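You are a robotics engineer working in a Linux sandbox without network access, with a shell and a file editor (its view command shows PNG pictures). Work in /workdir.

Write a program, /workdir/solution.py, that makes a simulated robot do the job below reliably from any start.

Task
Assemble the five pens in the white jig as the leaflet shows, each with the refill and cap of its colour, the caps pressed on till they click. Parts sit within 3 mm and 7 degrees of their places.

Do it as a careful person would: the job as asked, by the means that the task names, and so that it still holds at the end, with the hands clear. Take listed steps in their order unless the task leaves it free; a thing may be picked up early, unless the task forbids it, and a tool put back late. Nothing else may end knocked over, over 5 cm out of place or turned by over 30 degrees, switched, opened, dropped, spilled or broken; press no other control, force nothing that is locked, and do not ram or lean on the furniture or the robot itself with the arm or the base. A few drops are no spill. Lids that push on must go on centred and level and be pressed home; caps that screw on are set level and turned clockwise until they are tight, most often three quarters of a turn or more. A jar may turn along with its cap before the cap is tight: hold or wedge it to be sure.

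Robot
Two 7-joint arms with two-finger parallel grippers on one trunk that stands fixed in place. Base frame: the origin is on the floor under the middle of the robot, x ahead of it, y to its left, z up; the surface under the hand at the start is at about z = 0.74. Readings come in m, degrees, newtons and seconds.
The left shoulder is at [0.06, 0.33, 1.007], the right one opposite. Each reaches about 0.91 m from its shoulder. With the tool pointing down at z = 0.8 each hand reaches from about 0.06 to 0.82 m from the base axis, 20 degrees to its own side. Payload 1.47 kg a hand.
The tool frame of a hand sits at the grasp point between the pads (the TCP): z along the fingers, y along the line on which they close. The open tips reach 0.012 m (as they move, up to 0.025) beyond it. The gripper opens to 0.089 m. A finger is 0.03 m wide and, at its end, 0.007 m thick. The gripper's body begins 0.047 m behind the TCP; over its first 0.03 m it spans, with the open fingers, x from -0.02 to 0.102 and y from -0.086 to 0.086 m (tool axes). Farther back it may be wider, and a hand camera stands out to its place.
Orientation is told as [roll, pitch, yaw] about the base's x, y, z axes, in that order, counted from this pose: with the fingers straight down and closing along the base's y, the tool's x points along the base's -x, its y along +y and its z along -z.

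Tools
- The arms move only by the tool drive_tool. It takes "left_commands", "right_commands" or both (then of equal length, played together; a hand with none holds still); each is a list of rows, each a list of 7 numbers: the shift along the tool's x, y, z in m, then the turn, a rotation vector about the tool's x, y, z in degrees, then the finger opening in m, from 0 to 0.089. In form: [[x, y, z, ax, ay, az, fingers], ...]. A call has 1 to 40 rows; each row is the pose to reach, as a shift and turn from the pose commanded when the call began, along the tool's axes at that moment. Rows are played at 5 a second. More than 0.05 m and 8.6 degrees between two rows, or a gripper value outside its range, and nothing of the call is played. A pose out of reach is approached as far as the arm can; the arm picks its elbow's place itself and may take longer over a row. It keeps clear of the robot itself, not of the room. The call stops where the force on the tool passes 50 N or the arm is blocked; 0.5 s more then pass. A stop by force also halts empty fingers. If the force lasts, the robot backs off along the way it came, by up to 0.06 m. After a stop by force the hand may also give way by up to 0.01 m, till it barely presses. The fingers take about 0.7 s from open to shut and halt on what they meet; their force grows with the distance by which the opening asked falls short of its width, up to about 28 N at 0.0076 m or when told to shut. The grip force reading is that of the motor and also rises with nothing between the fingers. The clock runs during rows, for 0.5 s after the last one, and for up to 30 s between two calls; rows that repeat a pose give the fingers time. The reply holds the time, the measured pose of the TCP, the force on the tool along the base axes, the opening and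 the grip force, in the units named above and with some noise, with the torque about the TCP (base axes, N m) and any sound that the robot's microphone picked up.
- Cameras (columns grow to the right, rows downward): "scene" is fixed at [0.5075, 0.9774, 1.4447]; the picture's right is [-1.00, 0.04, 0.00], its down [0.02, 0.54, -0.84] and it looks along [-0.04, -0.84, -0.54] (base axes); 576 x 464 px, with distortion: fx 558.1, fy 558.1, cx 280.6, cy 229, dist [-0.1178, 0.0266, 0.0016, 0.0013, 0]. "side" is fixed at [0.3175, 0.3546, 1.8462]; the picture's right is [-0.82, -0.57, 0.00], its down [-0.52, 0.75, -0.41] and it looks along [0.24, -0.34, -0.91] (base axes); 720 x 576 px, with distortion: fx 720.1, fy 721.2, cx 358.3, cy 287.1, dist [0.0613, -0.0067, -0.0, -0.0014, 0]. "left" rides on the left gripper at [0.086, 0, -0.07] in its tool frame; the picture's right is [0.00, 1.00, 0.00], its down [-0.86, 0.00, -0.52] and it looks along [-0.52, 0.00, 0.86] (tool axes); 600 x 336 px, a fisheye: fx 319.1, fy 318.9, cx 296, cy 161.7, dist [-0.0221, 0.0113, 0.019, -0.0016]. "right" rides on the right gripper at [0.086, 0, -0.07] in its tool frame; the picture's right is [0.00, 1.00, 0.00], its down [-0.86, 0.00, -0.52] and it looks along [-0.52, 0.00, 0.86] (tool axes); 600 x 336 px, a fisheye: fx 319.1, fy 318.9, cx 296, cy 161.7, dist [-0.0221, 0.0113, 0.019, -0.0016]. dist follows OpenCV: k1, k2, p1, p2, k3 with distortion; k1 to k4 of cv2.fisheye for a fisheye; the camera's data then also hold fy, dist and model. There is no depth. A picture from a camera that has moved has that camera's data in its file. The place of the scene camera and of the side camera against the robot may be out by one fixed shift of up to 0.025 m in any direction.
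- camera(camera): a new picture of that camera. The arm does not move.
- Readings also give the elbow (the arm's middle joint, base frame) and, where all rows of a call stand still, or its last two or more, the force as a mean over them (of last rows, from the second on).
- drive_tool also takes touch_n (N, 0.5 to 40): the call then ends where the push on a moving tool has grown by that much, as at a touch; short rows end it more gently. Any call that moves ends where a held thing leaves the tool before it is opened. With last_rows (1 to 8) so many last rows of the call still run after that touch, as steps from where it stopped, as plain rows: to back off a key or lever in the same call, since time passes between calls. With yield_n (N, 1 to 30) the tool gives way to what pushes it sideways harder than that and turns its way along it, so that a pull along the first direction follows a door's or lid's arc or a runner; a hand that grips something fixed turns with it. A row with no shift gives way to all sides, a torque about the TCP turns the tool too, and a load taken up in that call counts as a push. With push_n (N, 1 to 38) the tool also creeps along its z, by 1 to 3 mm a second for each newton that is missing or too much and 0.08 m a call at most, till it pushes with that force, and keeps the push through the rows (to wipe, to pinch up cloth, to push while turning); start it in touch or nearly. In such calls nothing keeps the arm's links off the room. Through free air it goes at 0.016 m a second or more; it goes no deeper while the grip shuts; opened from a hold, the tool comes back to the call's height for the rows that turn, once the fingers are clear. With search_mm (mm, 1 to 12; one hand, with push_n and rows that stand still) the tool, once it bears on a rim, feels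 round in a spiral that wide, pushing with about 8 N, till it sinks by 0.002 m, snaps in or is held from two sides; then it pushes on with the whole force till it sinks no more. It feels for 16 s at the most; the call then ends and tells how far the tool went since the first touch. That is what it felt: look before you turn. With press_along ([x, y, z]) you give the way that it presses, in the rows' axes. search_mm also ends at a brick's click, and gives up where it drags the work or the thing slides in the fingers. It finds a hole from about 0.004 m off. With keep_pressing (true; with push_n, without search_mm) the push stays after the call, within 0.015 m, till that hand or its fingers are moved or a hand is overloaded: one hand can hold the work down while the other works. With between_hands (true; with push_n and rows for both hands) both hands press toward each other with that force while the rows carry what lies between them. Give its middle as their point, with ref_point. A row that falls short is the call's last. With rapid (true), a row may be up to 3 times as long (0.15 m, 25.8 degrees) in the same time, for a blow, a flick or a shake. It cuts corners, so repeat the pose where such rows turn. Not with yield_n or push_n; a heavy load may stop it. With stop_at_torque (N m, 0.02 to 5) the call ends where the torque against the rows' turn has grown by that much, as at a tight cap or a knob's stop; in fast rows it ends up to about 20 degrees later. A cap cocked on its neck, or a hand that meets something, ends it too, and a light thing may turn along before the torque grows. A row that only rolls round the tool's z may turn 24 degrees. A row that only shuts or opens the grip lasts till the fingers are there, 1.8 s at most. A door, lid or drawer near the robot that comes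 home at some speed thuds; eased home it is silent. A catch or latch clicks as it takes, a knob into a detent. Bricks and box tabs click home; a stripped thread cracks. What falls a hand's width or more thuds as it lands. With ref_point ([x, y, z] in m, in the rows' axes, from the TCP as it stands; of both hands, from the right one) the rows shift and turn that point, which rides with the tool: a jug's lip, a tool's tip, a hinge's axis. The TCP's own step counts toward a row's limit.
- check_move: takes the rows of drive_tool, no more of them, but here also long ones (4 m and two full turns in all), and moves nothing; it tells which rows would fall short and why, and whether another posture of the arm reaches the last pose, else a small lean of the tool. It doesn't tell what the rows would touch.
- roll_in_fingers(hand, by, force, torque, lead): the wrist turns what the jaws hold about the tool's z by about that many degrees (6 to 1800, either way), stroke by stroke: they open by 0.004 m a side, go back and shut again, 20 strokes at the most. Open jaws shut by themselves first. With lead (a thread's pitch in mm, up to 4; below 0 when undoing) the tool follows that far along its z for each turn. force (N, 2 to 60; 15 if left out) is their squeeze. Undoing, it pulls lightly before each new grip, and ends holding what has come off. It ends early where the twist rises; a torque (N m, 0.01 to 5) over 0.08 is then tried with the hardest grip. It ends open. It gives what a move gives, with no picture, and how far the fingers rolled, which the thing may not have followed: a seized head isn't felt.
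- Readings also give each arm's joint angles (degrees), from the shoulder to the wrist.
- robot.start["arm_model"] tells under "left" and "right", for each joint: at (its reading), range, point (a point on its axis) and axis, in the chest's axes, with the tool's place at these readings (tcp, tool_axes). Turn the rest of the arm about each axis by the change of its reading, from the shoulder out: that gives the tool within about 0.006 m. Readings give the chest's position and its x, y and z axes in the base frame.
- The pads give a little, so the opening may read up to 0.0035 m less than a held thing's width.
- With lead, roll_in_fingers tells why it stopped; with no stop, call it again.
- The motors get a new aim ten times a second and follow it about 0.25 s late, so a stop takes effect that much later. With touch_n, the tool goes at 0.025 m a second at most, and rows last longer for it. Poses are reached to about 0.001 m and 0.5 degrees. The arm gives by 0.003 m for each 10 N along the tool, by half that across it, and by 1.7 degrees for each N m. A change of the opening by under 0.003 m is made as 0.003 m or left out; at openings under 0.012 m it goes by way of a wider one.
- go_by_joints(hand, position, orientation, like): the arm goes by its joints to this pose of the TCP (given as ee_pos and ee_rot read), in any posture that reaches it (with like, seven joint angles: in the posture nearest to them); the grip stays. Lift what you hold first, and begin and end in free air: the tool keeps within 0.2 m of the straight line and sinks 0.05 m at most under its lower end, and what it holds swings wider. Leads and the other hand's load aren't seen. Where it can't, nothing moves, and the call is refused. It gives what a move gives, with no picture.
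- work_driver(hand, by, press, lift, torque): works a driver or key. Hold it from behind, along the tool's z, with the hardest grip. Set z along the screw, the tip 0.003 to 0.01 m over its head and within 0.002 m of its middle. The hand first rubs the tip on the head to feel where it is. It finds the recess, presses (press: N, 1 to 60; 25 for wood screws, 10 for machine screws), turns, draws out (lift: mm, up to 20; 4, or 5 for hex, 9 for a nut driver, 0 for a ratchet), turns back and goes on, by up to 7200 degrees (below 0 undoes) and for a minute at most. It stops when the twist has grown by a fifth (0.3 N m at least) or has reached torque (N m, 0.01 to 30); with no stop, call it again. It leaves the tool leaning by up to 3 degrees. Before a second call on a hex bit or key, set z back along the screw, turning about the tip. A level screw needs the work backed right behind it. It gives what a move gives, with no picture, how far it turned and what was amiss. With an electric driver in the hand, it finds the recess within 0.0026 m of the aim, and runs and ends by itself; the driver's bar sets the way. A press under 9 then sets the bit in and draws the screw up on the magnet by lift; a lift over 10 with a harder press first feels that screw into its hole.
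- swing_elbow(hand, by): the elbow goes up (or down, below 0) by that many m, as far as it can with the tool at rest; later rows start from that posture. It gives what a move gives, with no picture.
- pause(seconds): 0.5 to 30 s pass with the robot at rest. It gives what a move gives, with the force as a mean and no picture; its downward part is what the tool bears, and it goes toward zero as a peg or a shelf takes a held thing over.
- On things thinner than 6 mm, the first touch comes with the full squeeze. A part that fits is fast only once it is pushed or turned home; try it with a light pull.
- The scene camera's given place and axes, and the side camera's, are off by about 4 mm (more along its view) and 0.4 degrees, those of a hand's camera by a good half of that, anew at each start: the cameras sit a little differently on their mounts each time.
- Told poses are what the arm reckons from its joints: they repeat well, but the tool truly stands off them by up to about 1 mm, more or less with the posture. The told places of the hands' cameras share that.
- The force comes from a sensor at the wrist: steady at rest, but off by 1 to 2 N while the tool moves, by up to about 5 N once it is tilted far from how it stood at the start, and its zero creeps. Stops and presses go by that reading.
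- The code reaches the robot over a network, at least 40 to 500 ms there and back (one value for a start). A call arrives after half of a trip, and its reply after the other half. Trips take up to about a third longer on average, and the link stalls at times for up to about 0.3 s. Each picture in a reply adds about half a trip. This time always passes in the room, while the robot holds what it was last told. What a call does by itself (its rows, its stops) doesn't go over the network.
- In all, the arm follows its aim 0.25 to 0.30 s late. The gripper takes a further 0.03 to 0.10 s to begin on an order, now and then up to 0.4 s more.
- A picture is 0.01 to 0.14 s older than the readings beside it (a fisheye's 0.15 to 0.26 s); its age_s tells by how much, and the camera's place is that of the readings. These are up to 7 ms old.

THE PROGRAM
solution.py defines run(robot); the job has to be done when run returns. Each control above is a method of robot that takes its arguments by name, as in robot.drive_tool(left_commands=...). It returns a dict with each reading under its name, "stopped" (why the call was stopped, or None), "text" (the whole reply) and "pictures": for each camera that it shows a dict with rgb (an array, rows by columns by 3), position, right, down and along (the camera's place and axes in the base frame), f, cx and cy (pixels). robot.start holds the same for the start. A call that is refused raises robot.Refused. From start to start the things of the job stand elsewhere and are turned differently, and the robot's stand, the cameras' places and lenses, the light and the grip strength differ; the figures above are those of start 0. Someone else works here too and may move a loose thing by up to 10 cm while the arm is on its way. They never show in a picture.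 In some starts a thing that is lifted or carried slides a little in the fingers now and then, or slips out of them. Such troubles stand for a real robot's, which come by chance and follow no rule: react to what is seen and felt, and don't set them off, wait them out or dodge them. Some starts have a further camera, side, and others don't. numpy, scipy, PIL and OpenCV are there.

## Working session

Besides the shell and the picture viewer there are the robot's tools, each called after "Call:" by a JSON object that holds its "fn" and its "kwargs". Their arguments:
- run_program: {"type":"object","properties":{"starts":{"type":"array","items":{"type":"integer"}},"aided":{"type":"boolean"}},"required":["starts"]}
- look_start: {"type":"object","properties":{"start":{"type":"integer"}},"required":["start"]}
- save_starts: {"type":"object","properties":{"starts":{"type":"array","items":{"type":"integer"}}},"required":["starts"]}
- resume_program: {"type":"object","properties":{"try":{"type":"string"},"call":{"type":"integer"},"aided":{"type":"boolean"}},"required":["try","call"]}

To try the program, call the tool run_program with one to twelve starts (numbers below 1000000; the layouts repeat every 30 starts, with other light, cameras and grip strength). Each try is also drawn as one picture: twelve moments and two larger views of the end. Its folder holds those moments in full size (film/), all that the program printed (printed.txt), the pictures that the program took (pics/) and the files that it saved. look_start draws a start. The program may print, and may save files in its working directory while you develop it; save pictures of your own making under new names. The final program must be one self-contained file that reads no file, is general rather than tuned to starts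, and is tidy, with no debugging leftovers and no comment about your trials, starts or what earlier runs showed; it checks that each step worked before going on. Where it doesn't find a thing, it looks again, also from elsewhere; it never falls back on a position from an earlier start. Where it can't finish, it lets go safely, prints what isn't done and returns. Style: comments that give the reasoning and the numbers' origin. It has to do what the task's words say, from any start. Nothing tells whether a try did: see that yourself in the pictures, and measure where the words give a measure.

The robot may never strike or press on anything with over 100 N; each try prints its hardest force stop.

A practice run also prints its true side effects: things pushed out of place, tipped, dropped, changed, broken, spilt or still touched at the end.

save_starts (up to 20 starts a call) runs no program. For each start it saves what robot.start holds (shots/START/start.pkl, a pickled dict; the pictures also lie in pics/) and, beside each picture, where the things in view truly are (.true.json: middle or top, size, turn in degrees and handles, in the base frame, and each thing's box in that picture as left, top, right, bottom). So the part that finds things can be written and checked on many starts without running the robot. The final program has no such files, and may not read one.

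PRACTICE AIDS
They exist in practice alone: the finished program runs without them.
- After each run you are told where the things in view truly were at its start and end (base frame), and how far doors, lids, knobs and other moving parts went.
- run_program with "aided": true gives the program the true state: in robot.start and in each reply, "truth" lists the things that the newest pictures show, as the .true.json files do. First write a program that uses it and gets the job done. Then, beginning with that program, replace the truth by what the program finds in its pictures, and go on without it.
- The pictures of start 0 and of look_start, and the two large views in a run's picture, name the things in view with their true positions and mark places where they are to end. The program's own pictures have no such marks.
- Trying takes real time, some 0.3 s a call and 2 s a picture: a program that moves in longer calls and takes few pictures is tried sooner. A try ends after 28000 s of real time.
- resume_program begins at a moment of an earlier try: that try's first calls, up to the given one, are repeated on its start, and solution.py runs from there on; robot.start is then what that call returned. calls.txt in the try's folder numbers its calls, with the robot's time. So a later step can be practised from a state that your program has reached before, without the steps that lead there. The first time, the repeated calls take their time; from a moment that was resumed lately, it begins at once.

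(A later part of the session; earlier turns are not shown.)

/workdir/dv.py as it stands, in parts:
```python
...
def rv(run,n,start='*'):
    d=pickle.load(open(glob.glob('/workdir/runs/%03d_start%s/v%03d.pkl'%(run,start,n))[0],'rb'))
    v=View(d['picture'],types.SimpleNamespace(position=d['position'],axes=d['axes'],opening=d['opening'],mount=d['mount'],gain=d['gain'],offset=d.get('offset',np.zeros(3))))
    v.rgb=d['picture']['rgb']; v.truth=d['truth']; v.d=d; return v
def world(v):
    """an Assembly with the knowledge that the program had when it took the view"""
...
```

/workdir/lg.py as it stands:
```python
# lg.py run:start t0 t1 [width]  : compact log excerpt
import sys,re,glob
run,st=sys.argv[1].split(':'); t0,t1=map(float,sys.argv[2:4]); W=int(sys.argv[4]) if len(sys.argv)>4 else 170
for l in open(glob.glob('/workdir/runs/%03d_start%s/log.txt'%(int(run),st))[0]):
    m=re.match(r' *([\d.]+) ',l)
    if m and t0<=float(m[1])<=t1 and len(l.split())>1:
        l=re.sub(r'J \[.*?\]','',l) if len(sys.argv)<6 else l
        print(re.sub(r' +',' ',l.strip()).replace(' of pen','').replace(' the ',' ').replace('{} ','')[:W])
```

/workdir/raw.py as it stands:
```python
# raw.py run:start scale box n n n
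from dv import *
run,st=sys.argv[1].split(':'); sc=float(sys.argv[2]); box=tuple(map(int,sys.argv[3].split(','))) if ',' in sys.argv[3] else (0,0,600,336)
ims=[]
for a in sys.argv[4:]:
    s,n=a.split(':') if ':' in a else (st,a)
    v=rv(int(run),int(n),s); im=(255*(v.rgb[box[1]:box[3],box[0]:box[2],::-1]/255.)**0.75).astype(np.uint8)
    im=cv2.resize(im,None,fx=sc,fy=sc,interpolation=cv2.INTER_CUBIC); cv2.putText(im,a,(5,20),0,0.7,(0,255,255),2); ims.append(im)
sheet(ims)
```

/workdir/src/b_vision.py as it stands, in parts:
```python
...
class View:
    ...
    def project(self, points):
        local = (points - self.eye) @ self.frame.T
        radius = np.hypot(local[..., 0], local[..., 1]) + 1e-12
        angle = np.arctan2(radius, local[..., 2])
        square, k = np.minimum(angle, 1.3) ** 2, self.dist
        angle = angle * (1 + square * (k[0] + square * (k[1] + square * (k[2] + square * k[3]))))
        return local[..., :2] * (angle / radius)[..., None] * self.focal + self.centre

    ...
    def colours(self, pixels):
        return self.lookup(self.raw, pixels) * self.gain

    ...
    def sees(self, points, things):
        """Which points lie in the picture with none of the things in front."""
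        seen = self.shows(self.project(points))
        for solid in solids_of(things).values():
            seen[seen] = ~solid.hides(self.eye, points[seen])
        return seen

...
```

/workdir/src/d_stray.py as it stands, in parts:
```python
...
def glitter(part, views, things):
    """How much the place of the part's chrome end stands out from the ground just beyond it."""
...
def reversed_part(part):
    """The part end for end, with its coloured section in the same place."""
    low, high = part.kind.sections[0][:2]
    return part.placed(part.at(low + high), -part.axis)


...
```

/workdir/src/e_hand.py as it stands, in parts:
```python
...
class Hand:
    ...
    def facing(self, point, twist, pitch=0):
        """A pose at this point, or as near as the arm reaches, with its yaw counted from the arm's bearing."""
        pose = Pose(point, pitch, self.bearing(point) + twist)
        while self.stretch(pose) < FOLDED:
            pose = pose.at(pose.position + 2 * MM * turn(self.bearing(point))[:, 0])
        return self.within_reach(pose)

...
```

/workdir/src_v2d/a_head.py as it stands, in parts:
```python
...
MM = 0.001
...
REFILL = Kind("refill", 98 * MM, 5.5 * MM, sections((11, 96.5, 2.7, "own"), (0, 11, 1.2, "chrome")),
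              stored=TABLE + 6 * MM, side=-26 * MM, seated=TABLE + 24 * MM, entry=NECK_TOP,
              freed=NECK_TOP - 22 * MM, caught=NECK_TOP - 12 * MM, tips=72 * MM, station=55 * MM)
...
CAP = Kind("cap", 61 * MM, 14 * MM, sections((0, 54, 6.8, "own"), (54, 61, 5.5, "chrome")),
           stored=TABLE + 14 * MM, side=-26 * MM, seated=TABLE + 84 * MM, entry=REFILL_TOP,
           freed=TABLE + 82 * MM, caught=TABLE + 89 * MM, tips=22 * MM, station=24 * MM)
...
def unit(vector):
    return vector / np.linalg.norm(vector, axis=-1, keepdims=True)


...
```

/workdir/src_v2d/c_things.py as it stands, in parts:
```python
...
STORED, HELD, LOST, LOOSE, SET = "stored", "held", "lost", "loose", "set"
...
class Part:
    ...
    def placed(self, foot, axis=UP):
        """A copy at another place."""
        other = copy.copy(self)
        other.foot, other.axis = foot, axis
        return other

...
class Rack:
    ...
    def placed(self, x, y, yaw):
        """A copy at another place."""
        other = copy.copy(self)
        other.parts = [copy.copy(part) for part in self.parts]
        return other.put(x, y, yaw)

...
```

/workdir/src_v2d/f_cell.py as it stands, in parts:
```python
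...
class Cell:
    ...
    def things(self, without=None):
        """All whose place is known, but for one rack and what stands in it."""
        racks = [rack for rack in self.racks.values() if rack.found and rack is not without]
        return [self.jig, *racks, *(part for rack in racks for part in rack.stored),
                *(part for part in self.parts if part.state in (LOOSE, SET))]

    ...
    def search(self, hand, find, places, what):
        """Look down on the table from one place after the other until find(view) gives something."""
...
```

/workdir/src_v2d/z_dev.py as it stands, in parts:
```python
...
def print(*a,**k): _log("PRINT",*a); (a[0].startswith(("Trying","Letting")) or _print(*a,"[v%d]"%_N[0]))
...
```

```bash
cd /workdir; for s in 76 83 85; do echo == $s; grep -E "FORCED|TROUBLE|seek|shove|REFUSED|blocked|pushing|rolling" runs/029_start$s/log.txt | cut -c1-190 | sed 's/  */ /g' | head -44; done
```

```text
== 76
 113.8 FORCED DROP the barrel of pen 4 2 18
 115.1 TROUBLE the barrel of pen 4 has slipped out of the fingers
 172.8 seek the barrel of pen 4 -> True the barrel of pen 4[loose mid [0.5432 0.0878 0.747 ] ax [ 0.29 -0.96 0. ]]true-est [-0.2 0.2 0. ] tilt 90 yaw -163.0 (8.4s)
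 257.4 seek the barrel of pen 4 -> True the barrel of pen 4[loose mid [ 0.4769 -0.0198 0.747 ] ax [-1. 0. 0.]]true-est [ 0.1 -0.2 0. ] tilt 90 yaw 90.0 (8.5s)
 480.5 FORCED DROP the refill of pen 5 9 17
 481.8 TROUBLE the refill of pen 5 has slipped out of the fingers
 534.1 seek the refill of pen 5 -> True the refill of pen 5[loose mid [ 0.5307 -0.164 0.7428] ax [-0.05 -1. -0. ]]true-est [ 0.3 -0. 0.2] tilt 90 yaw -3.0 (11.4s)
 608.5 seek the refill of pen 5 -> True the refill of pen 5[loose mid [ 0.4776 -0.0237 0.7428] ax [-1. -0.01 -0. ]]true-est [-0.6 -0.3 0.2] tilt 90 yaw -90.0 (6.9s)
 707.8 FORCED DROP the ring of pen 1 14 19
 709.0 TROUBLE the ring of pen 1 has slipped out of the fingers
 759.5 seek the ring of pen 1 -> True the ring of pen 1[loose mid [0.5623 0.0992 0.744 ] ax [0. 0. 1.]]true-est [-0.3 0.8 0. ] tilt 0 yaw -50.0 (6.5s)
 928.1 FORCED DROP the cap of pen 3 7 17
 929.4 TROUBLE the cap of pen 3 has slipped out of the fingers
 979.2 seek the cap of pen 3 -> True the cap of pen 3[loose mid [ 0.5361 -0.0729 0.7492] ax [-1. -0.03 -0.04]] (27.6s)
1068.0 TROUBLE the cap of pen 3 does not go into its place
1134.4 seek the cap of pen 3 -> True the cap of pen 3[loose mid [ 0.4765 -0.0194 0.7494] ax [-1. -0. -0.03]] (17.6s)
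1217.0 TROUBLE the cap of pen 3 does not go into its place
1284.3 seek the cap of pen 3 -> True the cap of pen 3[loose mid [ 0.4761 -0.0205 0.7492] ax [-1. -0. -0.03]] (10.5s)
1367.5 TROUBLE the cap of pen 3 does not go into its place
1433.6 seek the cap of pen 3 -> True the cap of pen 3[loose mid [ 0.4775 -0.0208 0.7494] ax [-1. 0. -0.03]] (13.3s)
1516.7 TROUBLE the cap of pen 3 does not go into its place
1583.0 seek the cap of pen 3 -> True the cap of pen 3[loose mid [ 0.4767 -0.021 0.7493] ax [-1. -0. -0.03]] (13.6s)
1662.1 TROUBLE the cap of pen 3 does not go into its place
1729.1 seek the cap of pen 3 -> True the cap of pen 3[loose mid [ 0.4766 -0.0203 0.7493] ax [-1. -0.01 -0.03]] (18.4s)
1821.5 TROUBLE the cap of pen 3 does not go into its place
1887.7 seek the cap of pen 3 -> True the cap of pen 3[loose mid [ 0.477 -0.02 0.7496] ax [-1. -0.01 -0.03]] (14.2s)
1971.5 TROUBLE the cap of pen 3 does not go into its place
2038.2 seek the cap of pen 3 -> True the cap of pen 3[loose mid [ 0.4764 -0.0199 0.7493] ax [-1. -0. -0.03]] (13.9s)
2117.2 TROUBLE the cap of pen 3 does not go into its place
2183.7 seek the cap of pen 3 -> True the cap of pen 3[loose mid [ 0.4769 -0.02 0.7495] ax [-1. -0. -0.03]] (10.4s)
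2258.9 TROUBLE the cap of pen 3 does not go into its place
2325.3 seek the cap of pen 3 -> True the cap of pen 3[loose mid [ 0.4836 -0.0201 0.7494] ax [1. 0. 0.03]] (8.8s)
2419.4 seek the cap of pen 3 -> True the cap of pen 3[loose mid [ 0.477 -0.0198 0.7496] ax [-1. -0.01 0.03]] (12.2s)
2500.9 seek the cap of pen 3 -> True the cap of pen 3[loose mid [ 0.4788 -0.0199 0.7498] ax [-1. 0. 0.03]] (8.7s)
2571.7 seek the cap of pen 3 -> True the cap of pen 3[loose mid [ 0.4787 -0.0188 0.7496] ax [-1. -0.01 0.03]] (8.9s)
2642.5 seek the cap of pen 3 -> True the cap of pen 3[loose mid [ 0.4789 -0.0203 0.7496] ax [-1. -0. 0.03]] (12.5s)
2716.9 seek the cap of pen 3 -> True the cap of pen 3[loose mid [ 0.4789 -0.0205 0.7497] ax [-1. -0.01 0.03]] (12.6s)
== 83
 208.3 FORCED DROP the barrel of pen 3 13 17
 209.7 TROUBLE the barrel of pen 3 has slipped out of the fingers
 250.6 seek the barrel of pen 3 -> True the barrel of pen 3[loose mid [ 0.5785 -0.0191 0.747 ] ax [ 0.05 -1. -0. ]]true-est [ 0.5 -0.9 -0. ] tilt 90 yaw 2.0 (14.9s)
 250.6 pushing the barrel of pen 3 -> None (0.7s)
 250.6 rolling the barrel of pen 3 -> (right, Pose([ 0.5786 -0.0201 0.7788] p0 y3), Pose([ 0.592 -0.0136 0.7787] p0 y3), 0.0025) (0.4s)
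 281.6 shove the barrel of pen 3 -> None (0.0s)
 325.9 seek the barrel of pen 3 -> True the barrel of pen 3[loose mid [ 0.5817 -0.0175 0.747 ] ax [ 0.02 -1. -0. ]]true-est [ 0.3 -0.5 -0. ] tilt 90 yaw -179.0 (12.0s)
 325.9 rolling the barrel of pen 3 -> (right, Pose([ 0.5817 -0.0185 0.7788] p0 y1), Pose([ 0.5878 -0.0158 0.7788] p0 y1), 0.0025) (0.4s)
 345.5 shove the barrel of pen 3 -> None (0.0s)
 632.8 seek the barrel of pen 3 -> True the barrel of pen 3[loose mid [ 0.5855 -0.0164 0.747 ] ax [ 0.02 -1. -0. ]]true-est [ 0.5 0.4 -0. ] tilt 90 yaw -179.0 (74.9s)
 632.8 pushing the barrel of pen 3 -> None (0.1s)
 632.8 rolling the barrel of pen 3 -> None (0.4s)
 632.8 TROUBLE no hand can get at the barrel of pen 3
 684.9 seek the barrel of pen 3 -> True the barrel of pen 3[loose mid [ 0.5857 -0.0158 0.747 ] ax [ 0.02 -1. -0. ]]true-est [ 0.3 -0.2 -0. ] tilt 90 yaw -179.0 (9.1s)
 684.9 rolling the barrel of pen 3 -> None (0.4s)
 684.9 pushing the barrel of pen 3 -> None (0.1s)
 684.9 TROUBLE no hand can get at the barrel of pen 3
1009.2 seek the barrel of pen 3 -> True the barrel of pen 3[loose mid [ 0.5855 -0.0158 0.747 ] ax [ 0.02 -1. 0. ]]true-est [ 0.5 -0.2 0. ] tilt 90 yaw -179.0 (81.2s)
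1009.2 pushing the barrel of pen 3 -> None (0.1s)
1009.2 rolling the barrel of pen 3 -> None (0.4s)
1009.2 TROUBLE no hand can get at the barrel of pen 3
1062.4 seek the barrel of pen 3 -> True the barrel of pen 3[loose mid [ 0.5858 -0.0157 0.747 ] ax [ 0.02 -1. 0. ]]true-est [ 0.2 -0.3 0. ] tilt 90 yaw -179.0 (9.1s)
1062.4 rolling the barrel of pen 3 -> None (0.4s)
1062.4 pushing the barrel of pen 3 -> None (0.1s)
1062.4 TROUBLE no hand can get at the barrel of pen 3
1366.1 seek the barrel of pen 3 -> True the barrel of pen 3[loose mid [ 0.5859 -0.0157 0.747 ] ax [ 0.02 -1. 0. ]]true-est [ 0.1 -0.3 0. ] tilt 90 yaw -179.0 (89.4s)
1366.1 pushing the barrel of pen 3 -> None (0.1s)
1366.1 rolling the barrel of pen 3 -> None (0.4s)
1366.1 TROUBLE no hand can get at the barrel of pen 3
1419.7 seek the barrel of pen 3 -> True the barrel of pen 3[loose mid [ 0.5857 -0.0159 0.747 ] ax [ 0.02 -1. -0. ]]true-est [ 0.3 -0.1 -0. ] tilt 90 yaw -179.0 (18.7s)
1419.7 rolling the barrel of pen 3 -> None (0.4s)
1419.7 pushing the barrel of pen 3 -> None (0.1s)
1419.7 TROUBLE no hand can get at the barrel of pen 3
1707.8 seek the barrel of pen 3 -> True the barrel of pen 3[loose mid [ 0.5857 -0.0158 0.747 ] ax [ 0.02 -1. 0. ]]true-est [ 0.3 -0.2 0. ] tilt 90 yaw -179.0 (67.5s)
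1707.8 pushing the barrel of pen 3 -> None (0.1s)
1707.8 rolling the barrel of pen 3 -> None (0.4s)
1707.8 TROUBLE no hand can get at the barrel of pen 3
1759.4 seek the barrel of pen 3 -> True the barrel of pen 3[loose mid [ 0.5856 -0.0157 0.747 ] ax [ 0.02 -1. -0. ]]true-est [ 0.4 -0.3 -0. ] tilt 90 yaw -179.0 (14.9s)
1759.4 rolling the barrel of pen 3 -> None (0.4s)
1759.4 pushing the barrel of pen 3 -> None (0.1s)
1759.4 TROUBLE no hand can get at the barrel of pen 3
2044.3 seek the barrel of pen 3 -> True the barrel of pen 3[loose mid [ 0.5855 -0.0158 0.747 ] ax [ 0.02 -1. 0. ]]true-est [ 0.5 -0.2 0. ] tilt 90 yaw -179.0 (65.2s)
2044.3 pushing the barrel of pen 3 -> None (0.1s)
2044.3 rolling the barrel of pen 3 -> None (0.4s)
== 85
 229.2 FORCED DROP the barrel of pen 3 12 16
 230.7 TROUBLE the barrel of pen 3 has slipped out of the fingers
 281.7 seek the barrel of pen 3 -> True the barrel of pen 3[loose mid [ 0.5375 -0.0186 0.7884] ax [0. 0. 1.]]true-est [ 0.5 -1.4 0.6] tilt 0 yaw -165.0 (8.4s)
 372.1 FORCED DROP the refill of pen 3 10 15
 373.6 TROUBLE the refill of pen 3 has slipped out of the fingers
 427.2 seek the refill of pen 3 -> True the refill of pen 3[loose mid [ 0.3931 -0.0242 0.7428] ax [ 1. -0.01 -0. ]]true-est [ 0.9 -0.8 0.2] tilt 90 yaw -91.0 (6.5s)
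 513.0 seek the refill of pen 3 -> True the refill of pen 3[loose mid [ 0.3779 -0.02 0.7428] ax [-1. -0.01 -0. ]]true-est [ 0.1 -1. 0.2] tilt 90 yaw 90.0 (7.5s)
 546.8 TROUBLE the refill of pen 3 has slipped out of the fingers
 602.5 seek the refill of pen 3 -> True the refill of pen 3[loose mid [ 0.3782 -0.0187 0.7427] ax [-1. -0.04 0. ]]true-est [ 0.8 -1.3 0.3] tilt 90 yaw 92.0 (6.8s)
 746.0 FORCED DROP the ring of pen 1 13 18
 747.5 TROUBLE the ring of pen 1 has slipped out of the fingers
 800.4 seek the ring of pen 1 -> True the ring of pen 1[loose mid [0.5375 0.0612 0.82 ] ax [ 0.03 -0.05 1. ]]true-est [ 0.5 -1.2 0. ] tilt 0 yaw -76.0 (11.8s)
1006.9 FORCED DROP the cap of pen 5 8 15
1008.4 TROUBLE the cap of pen 5 has slipped out of the fingers
1055.3 seek the cap of pen 5 -> True the cap of pen 5[loose mid [ 0.4704 -0.0823 0.747 ] ax [0.06 1. 0. ]] (12.0s)
1055.3 pushing the cap of pen 5 -> None (5.9s)
1055.3 rolling the cap of pen 5 -> (right, Pose([ 0.4842 -0.0866 0.7787] p0 y-3), Pose([ 0.4359 -0.0538 0.7789] p0 y-3), 0.0025) (0.9s)
1081.0 shove the cap of pen 5 -> None (0.0s)
1129.0 seek the cap of pen 5 -> True the cap of pen 5[loose mid [ 0.4705 -0.0823 0.747 ] ax [ 0.06 1. -0. ]] (10.0s)
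1129.0 rolling the cap of pen 5 -> (right, Pose([ 0.483 -0.1082 0.7787] p0 y-3), Pose([ 0.4347 -0.0753 0.7789] p0 y-3), 0.0025) (0.9s)
1148.3 shove the cap of pen 5 -> None (0.0s)
1471.6 seek the cap of pen 5 -> True the cap of pen 5[loose mid [ 0.4705 -0.0823 0.747 ] ax [ 0.06 1. -0. ]] (71.8s)
1471.6 pushing the cap of pen 5 -> None (5.4s)
1471.6 rolling the cap of pen 5 -> (right, Pose([ 0.483 -0.1082 0.7787] p0 y-3), Pose([ 0.4347 -0.0753 0.7789] p0 y-3), 0.0025) (1.0s)
1503.0 shove the cap of pen 5 -> None (0.0s)
1550.7 seek the cap of pen 5 -> True the cap of pen 5[loose mid [ 0.4707 -0.0823 0.747 ] ax [ 0.06 1. -0. ]] (9.6s)
1550.7 rolling the cap of pen 5 -> (right, Pose([ 0.4831 -0.1082 0.7787] p0 y-3), Pose([ 0.4349 -0.0754 0.7789] p0 y-3), 0.0025) (0.9s)
1569.8 shove the cap of pen 5 -> None (0.0s)
1895.1 seek the cap of pen 5 -> True the cap of pen 5[loose mid [ 0.4709 -0.0822 0.747 ] ax [0.06 1. 0. ]] (70.6s)
1895.1 pushing the cap of pen 5 -> None (5.6s)
1895.1 rolling the cap of pen 5 -> (right, Pose([ 0.4833 -0.1081 0.7787] p0 y-3), Pose([ 0.4351 -0.0753 0.7789] p0 y-3), 0.0025) (1.0s)
1928.4 shove the cap of pen 5 -> None (0.0s)
1977.6 seek the cap of pen 5 -> True the cap of pen 5[loose mid [ 0.4568 -0.08 0.747 ] ax [ 0.06 1. -0. ]] (9.7s)
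2062.5 seek the cap of pen 5 -> True the cap of pen 5[loose mid [ 0.3779 -0.0202 0.747 ] ax [-1. -0.02 0. ]] (12.1s)
2276.4 TROUBLE the cap of pen 4 has slipped out of the fingers
2324.1 seek the cap of pen 4 -> True the cap of pen 4[loose mid [ 0.4949 -0.1574 0.747 ] ax [-0.76 0.65 0. ]] (10.6s)
2413.3 seek the cap of pen 4 -> True the cap of pen 4[loose mid [ 0.3802 -0.0147 0.747 ] ax [-1. -0.02 -0. ]] (15.9s)
```

```bash
cd /workdir && python3 lg.py 29:76 1134 1290 200 | grep -v "  \. " | head -60; grep -n "look" runs/029_start83/log.txt | awk '$2>220 && $2<252 || $2>590 && $2<635' | cut -c1-40 | tr '\n' ' '
```

```text
1134.4 . dr 18 [0.4835, -0.0189, 0.8073] [0.0, -0.2, 106.5] F [0.2, -0.1, -0.3] op 0.0888
1134.4 look 150 right [ 0.4835 -0.0189 0.8073] [0.0, -0.2, 106.5]
1134.4 strays 147 ['the cap 3[lost mid [ 0.4765 -0.0194 0.7494] ax [-1. -0. -0.03]]'] (12.7s)
1134.4 seek cap 3 -> True cap 3[loose mid [ 0.4765 -0.0194 0.7494] ax [-1. -0. -0.03]] (17.6s)
1134.4 plan cap 3 -> (15.14, right, Hold(foot [ 7.3 0. 36.5] lean 45.0 side 0.0 st 24), 0.01, -179.8, 5) (0.3s)
1150.8 . dr 13 [0.4836, -0.0188, 0.9802] [0.0, -0.3, 106.5] F [0.3, -0.2, -0.3] op 0.0888
1156.4 . dr 25 [0.4754, -0.0193, 0.808] [-0.1, 46.9, 179.9] F [-0.1, -0.2, 0.4] op 0.0237
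1156.4 look 151 right [ 0.4754 -0.0193 0.808 ] [-0.1, 46.9, 179.9]
1156.4 locate cap 3 0.96 dfoot [ 0.6 -0.4 -0. ] dtop [ 0.6 -0.4 0. ] tilt 91.9
1158.0 . dr 3 [0.4764, -0.0198, 0.8081] [-0.1, 46.9, 180.0] F [0.0, 0.0, 0.2] op 0.0237
1160.7 drive dr 10 {'touch_n': 4} [0.4759, -0.0195, 0.771] [0.5, 47.0, -179.1] F [0.2, 0.0, 0.1] op 0.0237
1161.7 . dr 1 [0.476, -0.0194, 0.7699] [0.5, 47.0, -179.1] F [0.0, -0.1, 0.3] op 0.0144
1161.7 grasp cap 3 -> None Hold(foot [ 7.3 0. 36.4] lean 44.9 side -0.0 st 24) (0.1s)
1165.4 . dr 15 [0.4757, -0.0204, 0.9807] [-0.2, 46.9, -179.6] F [0.2, -0.1, 0.1] op 0.0144
1170.8 . dr 24 [0.5005, -0.0209, 0.9801] [-0.1, 0.1, -68.7] F [0.0, -0.4, -0.5] op 0.0144
1176.3 . dr 24 [0.6173, -0.0217, 0.9596] [-0.1, -45.2, 5.3] F [0.0, -0.3, 0.2] op 0.0144
1177.7 . dr 4 [0.6175, -0.0213, 0.9184] [-0.1, -44.7, 4.8] F [0.2, -0.2, 0.2] op 0.0144
1177.7 look 152 right [ 0.6175 -0.0213 0.9184] [-0.1, -44.7, 4.8]
1177.7 locate cap 3 1.00 dfoot [ 0.1 0. -0.8] dtop [-1. 0. -0.8] tilt 0.8
1177.7 sight_held -> None Hold(foot [ 7.8 -0. 37. ] lean 43.9 side 0.1 st 24) (0.0s)
1177.7 locate ring 3 1.00 dfoot [-0.7 0.1 0. ] dtop [-0.7 0.1 0. ] tilt 0.0 true-est [0.1 0.4 0. ] tilt 0 yaw -172.0
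1177.7 locate barrel 3 0.84 dfoot [ 0. -0.1 -0. ] dtop [-0.4 0.2 0. ] tilt 0.1 true-est [0.4 0.2 0. ] tilt 0 yaw -119.0
1177.7 locate refill 3 0.98 dfoot [ 0. -0.1 -0. ] dtop [-2.2 -0.5 -0. ] tilt 1.5 true-est [1.6 0.6 0. ] tilt 0 yaw -106.0
1179.3 . dr 3 [0.6156, -0.0227, 0.9039] [0.3, -44.1, 5.0] F [-0.1, -0.2, 0.1] op 0.0144
1180.8 drive dr 20 {'touch_n': 4} [0.6167, -0.0224, 0.9006] [0.4, -44.4, 4.9] F [0.0, -0.1, 0.9] op 0.0144 stopped in row 4 (right hand): force on tool changed by as muc
1182.1 . dr 3 [0.6166, -0.0223, 0.9035] [-0.4, -44.0, 4.9] F [0.2, 0.1, 0.0] op 0.0144
1183.3 . dr 3 [0.6176, -0.0219, 0.9191] [0.2, -43.9, 5.0] F [0.4, 0.0, 0.0] op 0.0144
1183.3 look 153 right [ 0.6176 -0.0219 0.9191] [0.2, -43.9, 5.0]
1183.3 locate cap 3 0.94 dfoot [-0.4 0.4 0.1] dtop [0.2 0.5 0.1] tilt 0.5
1183.3 sight_held -> None Hold(foot [ 8. 0.4 36.7] lean 44.4 side 0.2 st 24) (0.0s)
1183.3 locate ring 3 1.00 dfoot [0.6 0.2 0. ] dtop [0.6 0.2 0. ] tilt 0.0 true-est [-0.5 0.2 0. ] tilt 0 yaw -172.0
1183.3 locate barrel 3 0.78 dfoot [ 0. -0.1 -0. ] dtop [-0.4 0.3 0. ] tilt 0.1 true-est [-0.2 -0.1 0. ] tilt 0 yaw -119.0
1183.3 locate refill 3 0.98 dfoot [ 0. -0. -0.] dtop [-2.2 -0.7 -0. ] tilt 1.3 true-est [0.9 0.3 0. ] tilt 0 yaw -107.0
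1185.0 . dr 3 [0.6161, -0.0231, 0.904] [-0.6, -44.2, 5.5] F [0.0, 0.2, 0.2] op 0.0144
1186.5 drive dr 20 {'touch_n': 4} [0.617, -0.022, 0.9004] [0.4, -44.4, 4.9] F [0.2, 0.0, 1.6] op 0.0144 stopped in row 4 (right hand): force on tool changed by as muc
1187.7 . dr 3 [0.6162, -0.0229, 0.9036] [0.0, -44.3, 4.9] F [0.3, -0.1, 0.1] op 0.0144
1189.0 . dr 3 [0.6184, -0.0221, 0.9188] [0.0, -44.4, 4.8] F [0.4, -0.1, 0.1] op 0.0144
1189.0 look 154 right [ 0.6184 -0.0221 0.9188] [0.0, -44.4, 4.8]
1189.0 locate cap 3 1.00 dfoot [-0.1 -0.3 -0.1] dtop [-0. -0.2 -0.1] tilt 0.3
1189.0 sight_held -> None Hold(foot [ 8.1 0.1 36.6] lean 44.5 side 0.3 st 24) (0.0s)
1189.0 locate ring 3 1.00 dfoot [-0.6 -0.3 0. ] dtop [-0.6 -0.3 0. ] tilt 0.0 true-est [0.2 0.4 0. ] tilt 0 yaw -172.0
1189.0 locate barrel 3 0.73 dfoot [ 0. -0.1 -0. ] dtop [-0.4 0.3 0. ] tilt 0.2 true-est [0.4 0.1 0. ] tilt 0 yaw -119.0
1189.0 locate refill 3 0.98 dfoot [ 0. -0. 0.] dtop [-1.7 -0.4 -0. ] tilt 1.3 true-est [1.3 0.4 0. ] tilt 0 yaw -106.0
1190.6 . dr 3 [0.6158, -0.0226, 0.9039] [0.0, -44.3, 4.8] F [0.2, 0.3, -0.1] op 0.0144
1192.0 drive dr 20 {'touch_n': 4} [0.6166, -0.0224, 0.9004] [0.3, -44.8, 4.9] F [-0.1, -0.1, 1.5] op 0.0144 stopped in row 4 (right hand): force on tool changed by as muc
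1193.3 . dr 3 [0.6153, -0.0226, 0.9035] [-0.4, -44.9, 5.4] F [0.1, 0.0, 0.2] op 0.0144
1194.6 . dr 3 [0.6182, -0.021, 0.9193] [0.1, -44.1, 5.1] F [0.1, -0.1, -0.1] op 0.0144
1194.6 look 155 right [ 0.6182 -0.021 0.9193] [0.1, -44.1, 5.1]
1194.6 locate cap 3 0.94 dfoot [-0. -0.7 0.1] dtop [-0.1 -0.7 0.1] tilt 0.3
1194.6 sight_held -> None Hold(foot [ 8.1 -0.6 36.5] lean 44.4 side 0.2 st 24) (0.0s)
1194.6 locate ring 3 1.00 dfoot [ 0.3 -0.2 0. ] dtop [ 0.3 -0.2 0. ] tilt 0.0 true-est [-0.1 0.6 0. ] tilt 0 yaw -172.0
1194.6 locate barrel 3 0.87 dfoot [0. 0.1 0. ] dtop [-0.5 0.4 0. ] tilt 0.3 true-est [0.3 0.2 0. ] tilt 0 yaw -119.0
1194.6 locate refill 3 0.98 dfoot [ 0. -0.2 -0. ] dtop [-1.9 -0.4 -0. ] tilt 1.2 true-est [1.2 0.6 0. ] tilt 0 yaw -106.0
1196.2 . dr 3 [0.6174, -0.0235, 0.9035] [0.2, -44.6, 4.5] F [0.0, -0.2, 0.0] op 0.0144
1197.7 drive dr 20 {'touch_n': 4} [0.6182, -0.023, 0.9004] [-0.2, -44.9, 4.8] F [-0.1, -0.3, 1.4] op 0.0144 stopped in row 4 (right hand): force on tool changed by as muc
1198.9 . dr 3 [0.6172, -0.0235, 0.9036] [-0.3, -44.4, 4.9] F [0.1, -0.2, 0.1] op 0.0144
1200.2 . dr 3 [0.6177, -0.0214, 0.9189] [0.3, -44.3, 5.2] F [0.3, -0.3, 0.0] op 0.0144
1200.2 look 156 right [ 0.6177 -0.0214 0.9189] [0.3, -44.3, 5.2]
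1200.2 locate cap 3 0.98 dfoot [-0.3 0.1 0. ] dtop [0.8 0.2 0. ] tilt 1.2
1200.2 sight_held -> None Hold(foot [ 8.3 -0.5 36.2] lean 45.5 side 0.2 st 24) (0.0s)
178: 221.6    look 39 left [0.5363 0.031 180: 225.8    look 40 left [0.5368 0.031 183: 231.5    look 41 left [ 0.5781 -0.0 186: 237.8    look 42 left [ 0.5783 -0.0 189: 244.3    look 43 left [ 0.5782 -0.0 192: 250.6    look 44 left [ 0.5784 -0.0 336: 593.8    look 86 right [ 0.3779 -0. 338: 598.1    look 87 right [ 0.3776 -0. 340: 602.2    look 88 right [ 0.3776 -0. 346: 620.1    look 89 left [0.3768 0.228 348: 624.2    look 90 left [0.3768 0.230 350: 628.5    look 91 left [0.377  0.230 352: 632.8    look 92 left [0.3767 0.230 
```

```bash
cd /workdir && python3 raw.py 29:76 1.05 - 147 148 149 150 151 152 83:41 83:42 83:43 83:44 85:175 85:176; grep -E "look" runs/029_start85/log.txt | awk '$1>1030 && $1<1056' | cut -c1-60
```

```text
1033.7    look 130 right [ 0.4702 -0.0835  0.8872] [0.1, -0.
1040.7    look 131 right [ 0.4699 -0.0829  0.8272] [0.2, -0.
1048.2    look 132 right [ 0.4694 -0.0825  0.8873] [-0.3, -0
1055.3    look 133 right [ 0.4703 -0.083   0.827 ] [0.0, 0.2
```

View /workdir/tmp/a.png

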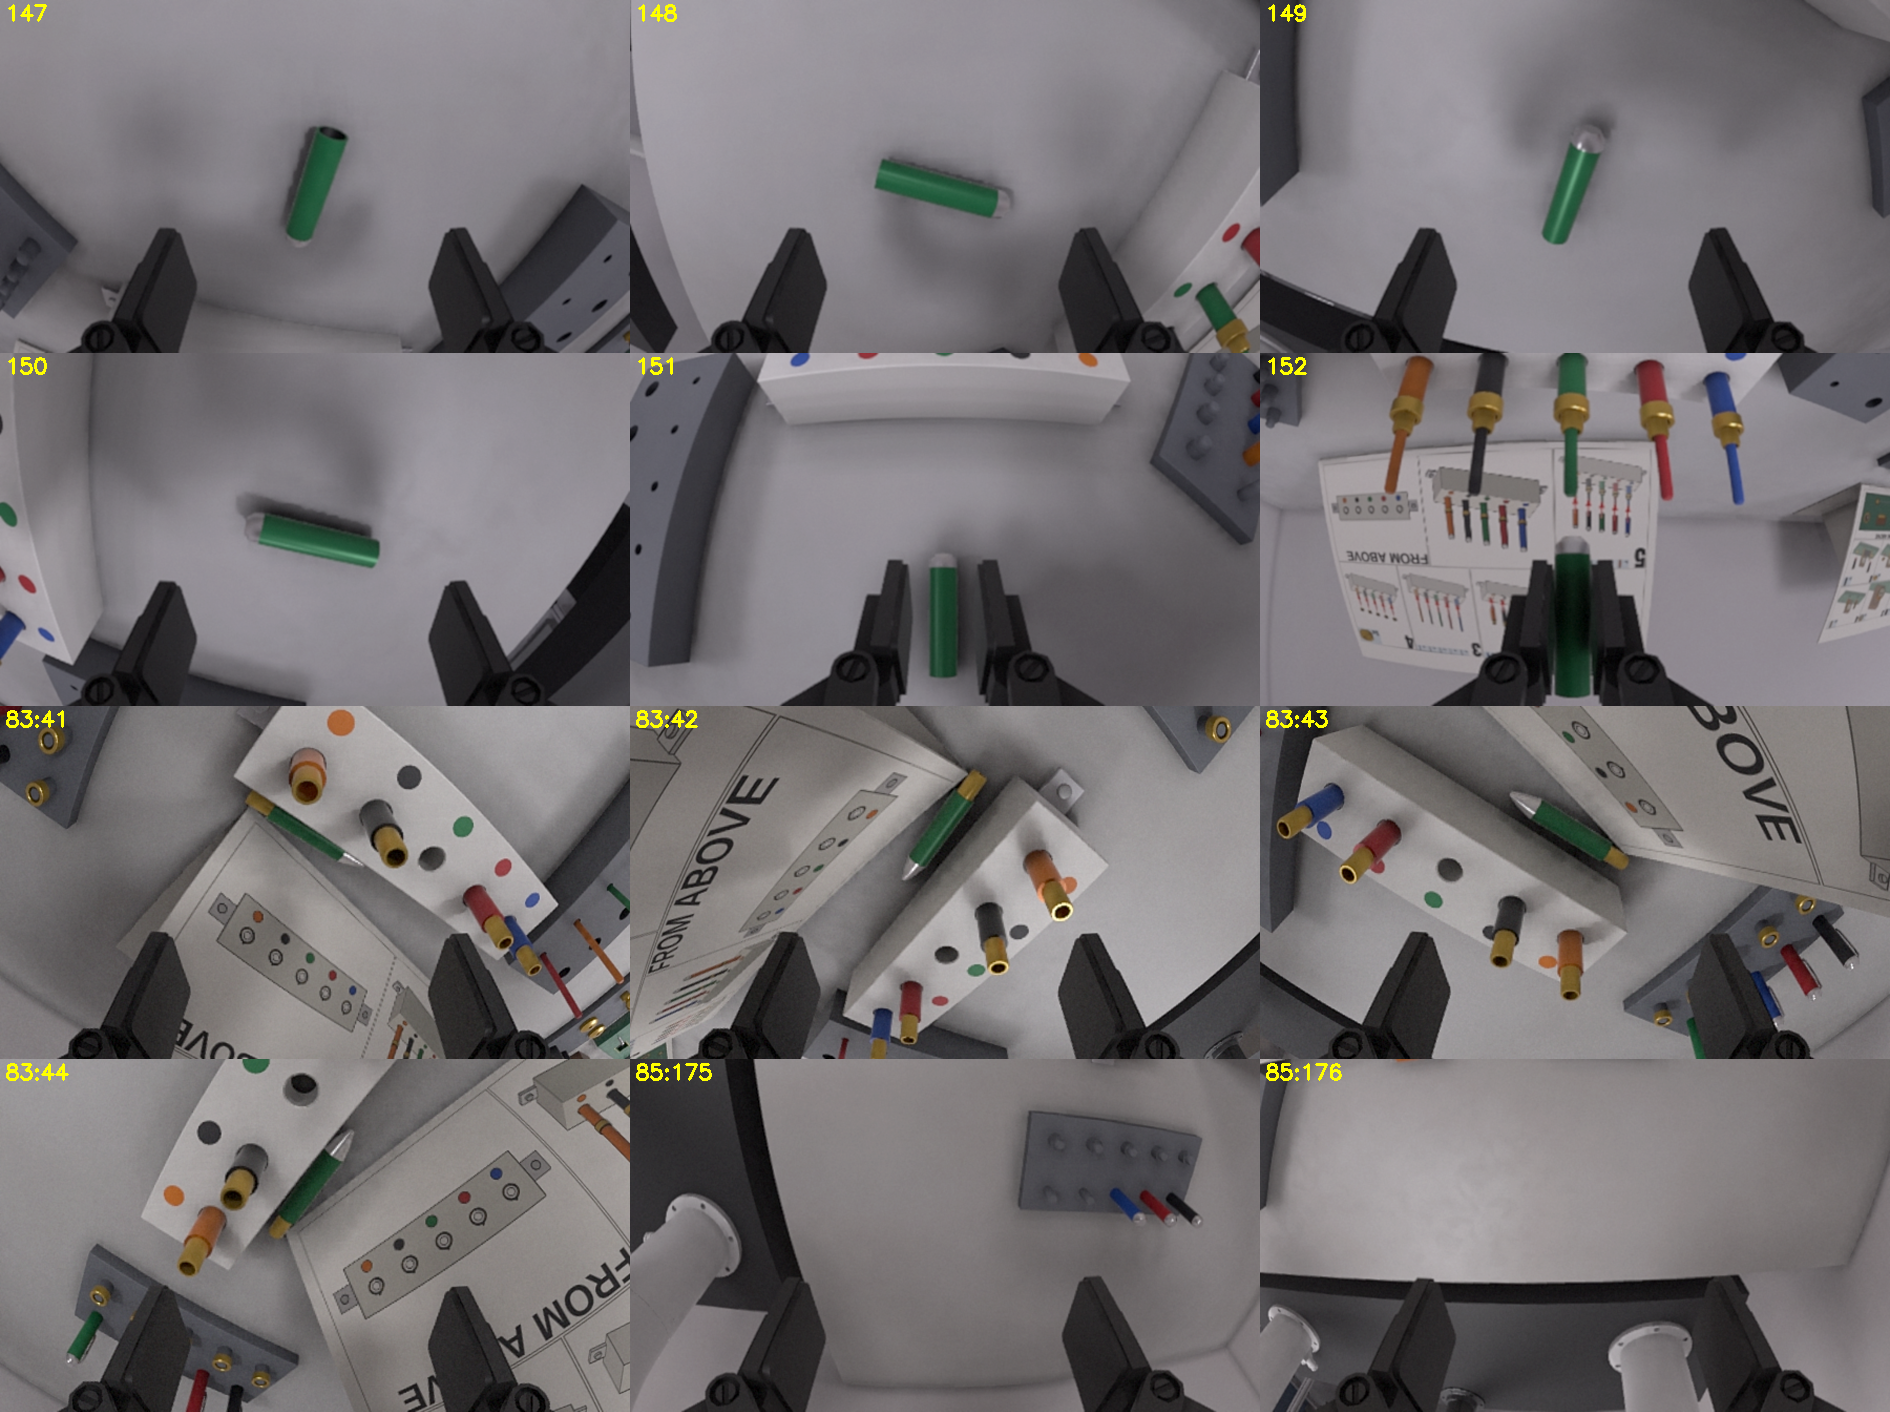

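```bash
cd /workdir && cat > tmp/t24.py <<'E'
import sys; sys.path.insert(0,'/workdir')
from dv import *
import re
def bore(part,views,things):
    out=[]
    for view in views:
        near,side,_=part.facing(view)
        slant=unit(view.eye-part.foot)@-part.axis
        pts=part.foot+np.array([a*near+b*side for a in (-1,0,1) for b in (-1,0,1)])*2.5*MM
        if slant>0.15 and view.sees(pts,things).all():
            out.append((slant,np.median(view.colours(view.project(pts)).min(axis=1))))
    return max(out)[1] if out else np.nan
ims=[]
for d in sorted(glob.glob('/workdir/runs/02[0235689]_start*')):
    run=int(d[14:17]); st=d.split('start')[1]; n=None; seen=0
    if not os.path.exists(d+'/log.txt'): continue
    for l in open(d+'/log.txt'):
        m=re.search(r'strays (\d+) ',l)
        if m: n=int(m[1])
        m=re.search(r'seek the cap of pen (\d) -> True .*\[loose mid \[(.*?)\] ax \[(.*?)\]',l)
        if m and seen<3:
            mid=np.array(m[2].split(),float); ax=unit(np.array(m[3].split(),float))
            if abs(ax[2])>0.7: continue
            V=[rv(run,n+i,st) for i in range(4)]
            if np.linalg.norm((V[0].position-mid)[:2])>0.06: continue
            seen+=1; c=world(V[0]); p=[p for p in c.parts if p.kind is CAP and p.pen==int(m[1])-1][0]; p.state=LOST; th=c.things()
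            a=p.placed(mid-ax*0.0305,ax); b=reversed_part(a)
            print('%d:%s:%d p%s'%(run,st,n,m[1]),'g %.2f %.2f'%(glitter(a,V,th),glitter(b,V,th)),'b %.0f %.0f'%(bore(a,V,th),bore(b,V,th)),end=' | ')
E
python3 tmp/t24.py
```

```text
20:11:208 p3 g 0.59 0.48 b 26 90 | 20:11:216 p3 g 0.56 0.49 b 26 87 | 20:11:224 p3 g 0.60 0.48 b 27 93 | 20:6:113 p3 g 0.85 0.69 b 4 97 | 20:6:167 p2 g 0.66 0.62 b 25 82 | 20:6:183 p2 g 0.76 0.69 b 3 108 | 20:7:148 p2 g 0.75 0.44 b 19 95 | 20:7:157 p2 g 0.96 0.70 b 1 99 | 20:7:173 p2 g 0.89 0.72 b 2 97 | 20:8:252 p2 g 0.72 0.67 b 19 95 | 22:13:203 p3 g 0.91 0.79 b 1 96 | 22:2:126 p2 g 0.42 0.39 b nan 113 | 22:2:134 p2 g 0.42 0.36 b nan 79 | 22:2:142 p2 g 0.37 0.32 b nan 81 | 22:24:197 p3 g 0.67 0.71 b 4 103 | 22:7:146 p2 g 0.93 0.63 b 2 96 | 22:7:179 p4 g 1.14 0.73 b 2 97 | 22:9:164 p1 g 0.71 0.52 b 18 85 | 22:9:174 p1 g 0.65 0.43 b 18 91 | 22:9:184 p1 g 0.75 0.39 b 16 89 | 23:14:154 p1 g 0.66 0.55 b 124 8 | 23:14:163 p1 g 0.78 0.63 b 26 101 | 23:14:172 p1 g 0.89 0.60 b 3 122 | 23:15:142 p1 g 0.79 0.74 b 4 109 | 23:15:151 p1 g 0.79 0.76 b 1 105 | 23:15:254 p1 g 0.84 0.69 b 2 101 | 23:16:165 p5 g 0.89 0.78 b 1 92 | 23:17:164 p3 g 0.79 0.51 b 6 109 | 23:17:173 p3 g 0.81 0.74 b 7 134 | 23:18:150 p5 g 1.01 0.60 b 1 85 | 23:18:164 p1 g 0.76 0.00 b nan 116 | 23:18:173 p1 g 0.90 0.59 b 3 98 | 23:19:139 p3 g 0.55 0.56 b 12 87 | 23:19:148 p3 g 0.87 0.73 b 2 97 | 23:20:123 p3 g 0.82 0.58 b 2 97 | 25:21:155 p4 g 0.77 0.72 b 4 111 | 25:23:115 p3 g 0.81 0.61 b 2 96 | 25:25:518 p5 g 0.89 0.82 b 1 89 | 25:26:386 p1 g 0.62 0.65 b 9 97 | 25:26:395 p1 g 0.60 0.67 b 3 84 | 26:18:128 p1 g 0.55 0.38 b 29 nan | 26:18:136 p1 g 0.53 0.39 b 20 74 | 26:18:144 p1 g 0.55 0.37 b 21 86 | 26:31:117 p5 g 0.91 0.56 b nan 99 | 26:34:113 p3 g 0.75 0.67 b 1 103 | 26:48:131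 p2 g 0.56 0.00 b nan 120 | 26:48:140 p2 g 0.64 0.65 b 2 127 | 28:65:138 p2 g 1.02 0.00 b nan 131 | 28:65:148 p2 g 1.00 0.00 b nan 133 | 28:65:156 p2 g 1.05 0.71 b 1 120 | 28:66:178 p3 g 0.71 0.52 b 14 94 | 28:68:163 p2 g 0.73 0.61 b 79 13 | 28:68:179 p2 g 0.71 0.77 b 21 78 | 28:68:188 p2 g 0.94 0.82 b 1 107 | 28:69:134 p2 g 0.69 0.64 b 27 79 | 28:69:143 p2 g 0.95 0.68 b 1 115 | 28:69:159 p4 g 1.01 0.81 b 2 93 | 28:71:127 p2 g 0.78 0.60 b 22 88 | 28:71:136 p2 g 0.79 0.65 b 3 117 | 28:72:131 p1 g 0.80 0.61 b 4 115 | 28:73:229 p2 g 0.77 0.83 b 2 103 | 28:75:128 p5 g 0.69 0.73 b 7 83 | 28:75:141 p1 g 0.61 0.65 b 16 72 | 29:76:131 p3 g 0.59 0.50 b 83 18 | 29:76:147 p3 g 0.67 0.60 b 74 13 | 29:76:163 p3 g 0.69 0.59 b 76 19 | 29:77:145 p5 g 0.71 0.63 b 2 113 | 29:79:142 p5 g 0.52 0.50 b 20 85 | 29:81:214 p5 g 0.87 0.39 b 18 58 | 29:81:223 p5 g 0.69 0.71 b 2 100 | 29:84:138 p1 g 0.73 0.65 b 92 nan | 29:84:147 p1 g 0.67 0.63 b 18 82 | 29:84:156 p1 g 0.83 0.65 b 1 105 | 29:85:130 p5 g 0.81 0.59 b 10 134 | 29:85:138 p5 g 0.77 0.59 b 11 133 | 29:85:194 p5 g 0.82 0.61 b 8 114 | 
```

```bash
cd /workdir && cat > tmp/t25.py <<'E'
import sys; sys.path.insert(0,'/workdir')
from dv import *
import re
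R=[]
for d in sorted(glob.glob('/workdir/runs/02[0235689]_start*')):
    run=int(d[14:17]); st=d.split('start')[1]; n=None; seen=0
    if not os.path.exists(d+'/log.txt'): continue
    for l in open(d+'/log.txt'):
        m=re.search(r'strays (\d+) ',l)
        if m: n=int(m[1])
        m=re.search(r'seek the refill of pen (\d) -> True .*\[loose mid \[(.*?)\] ax \[(.*?)\]\]true-est \[(.*?)\]',l)
        if m and seen<3:
            mid=np.array(m[2].split(),float); ax=unit(np.array(m[3].split(),float)); e=np.array(m[4].split(),float)
            if abs(ax[2])>0.7: continue
            V=[rv(run,n+i,st) for i in range(4)]
            if np.linalg.norm((V[0].position-mid)[:2])>0.06: continue
            seen+=1; c=world(V[0]); p=[p for p in c.parts if p.kind is REFILL and p.pen==int(m[1])-1][0]; p.state=LOST; th=c.things()
            a=p.placed(mid-ax*0.049,ax); b=reversed_part(a)
            if abs(e@ax)>5: a,b=b,a
            R.append((round(glitter(a,V,th)-glitter(b,V,th),2),'%d:%s:%d p%s'%(run,st,n,m[1]),abs(e@ax)>5))
R.sort(); print(len(R),sum(r[2] for r in R),R[:10],np.median([r[0] for r in R]))
E
python3 tmp/t25.py | sed 's/np.float[0-9]*//g;s/np.//g'
```

```text
106 1 [((-0.18), '26:26:63 p3', True_), ((-0.12), '23:16:94 p1', False_), ((-0.1), '23:19:88 p3', False_), ((-0.09), '29:76:84 p5', False_), ((-0.08), '23:15:71 p4', False_), ((-0.08), '26:48:64 p3', False_), ((-0.07), '23:20:64 p4', False_), ((-0.07), '29:76:75 p5', False_), ((-0.06), '26:32:127 p4', False_), ((-0.06), '28:74:78 p1', False_)] 0.06
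```

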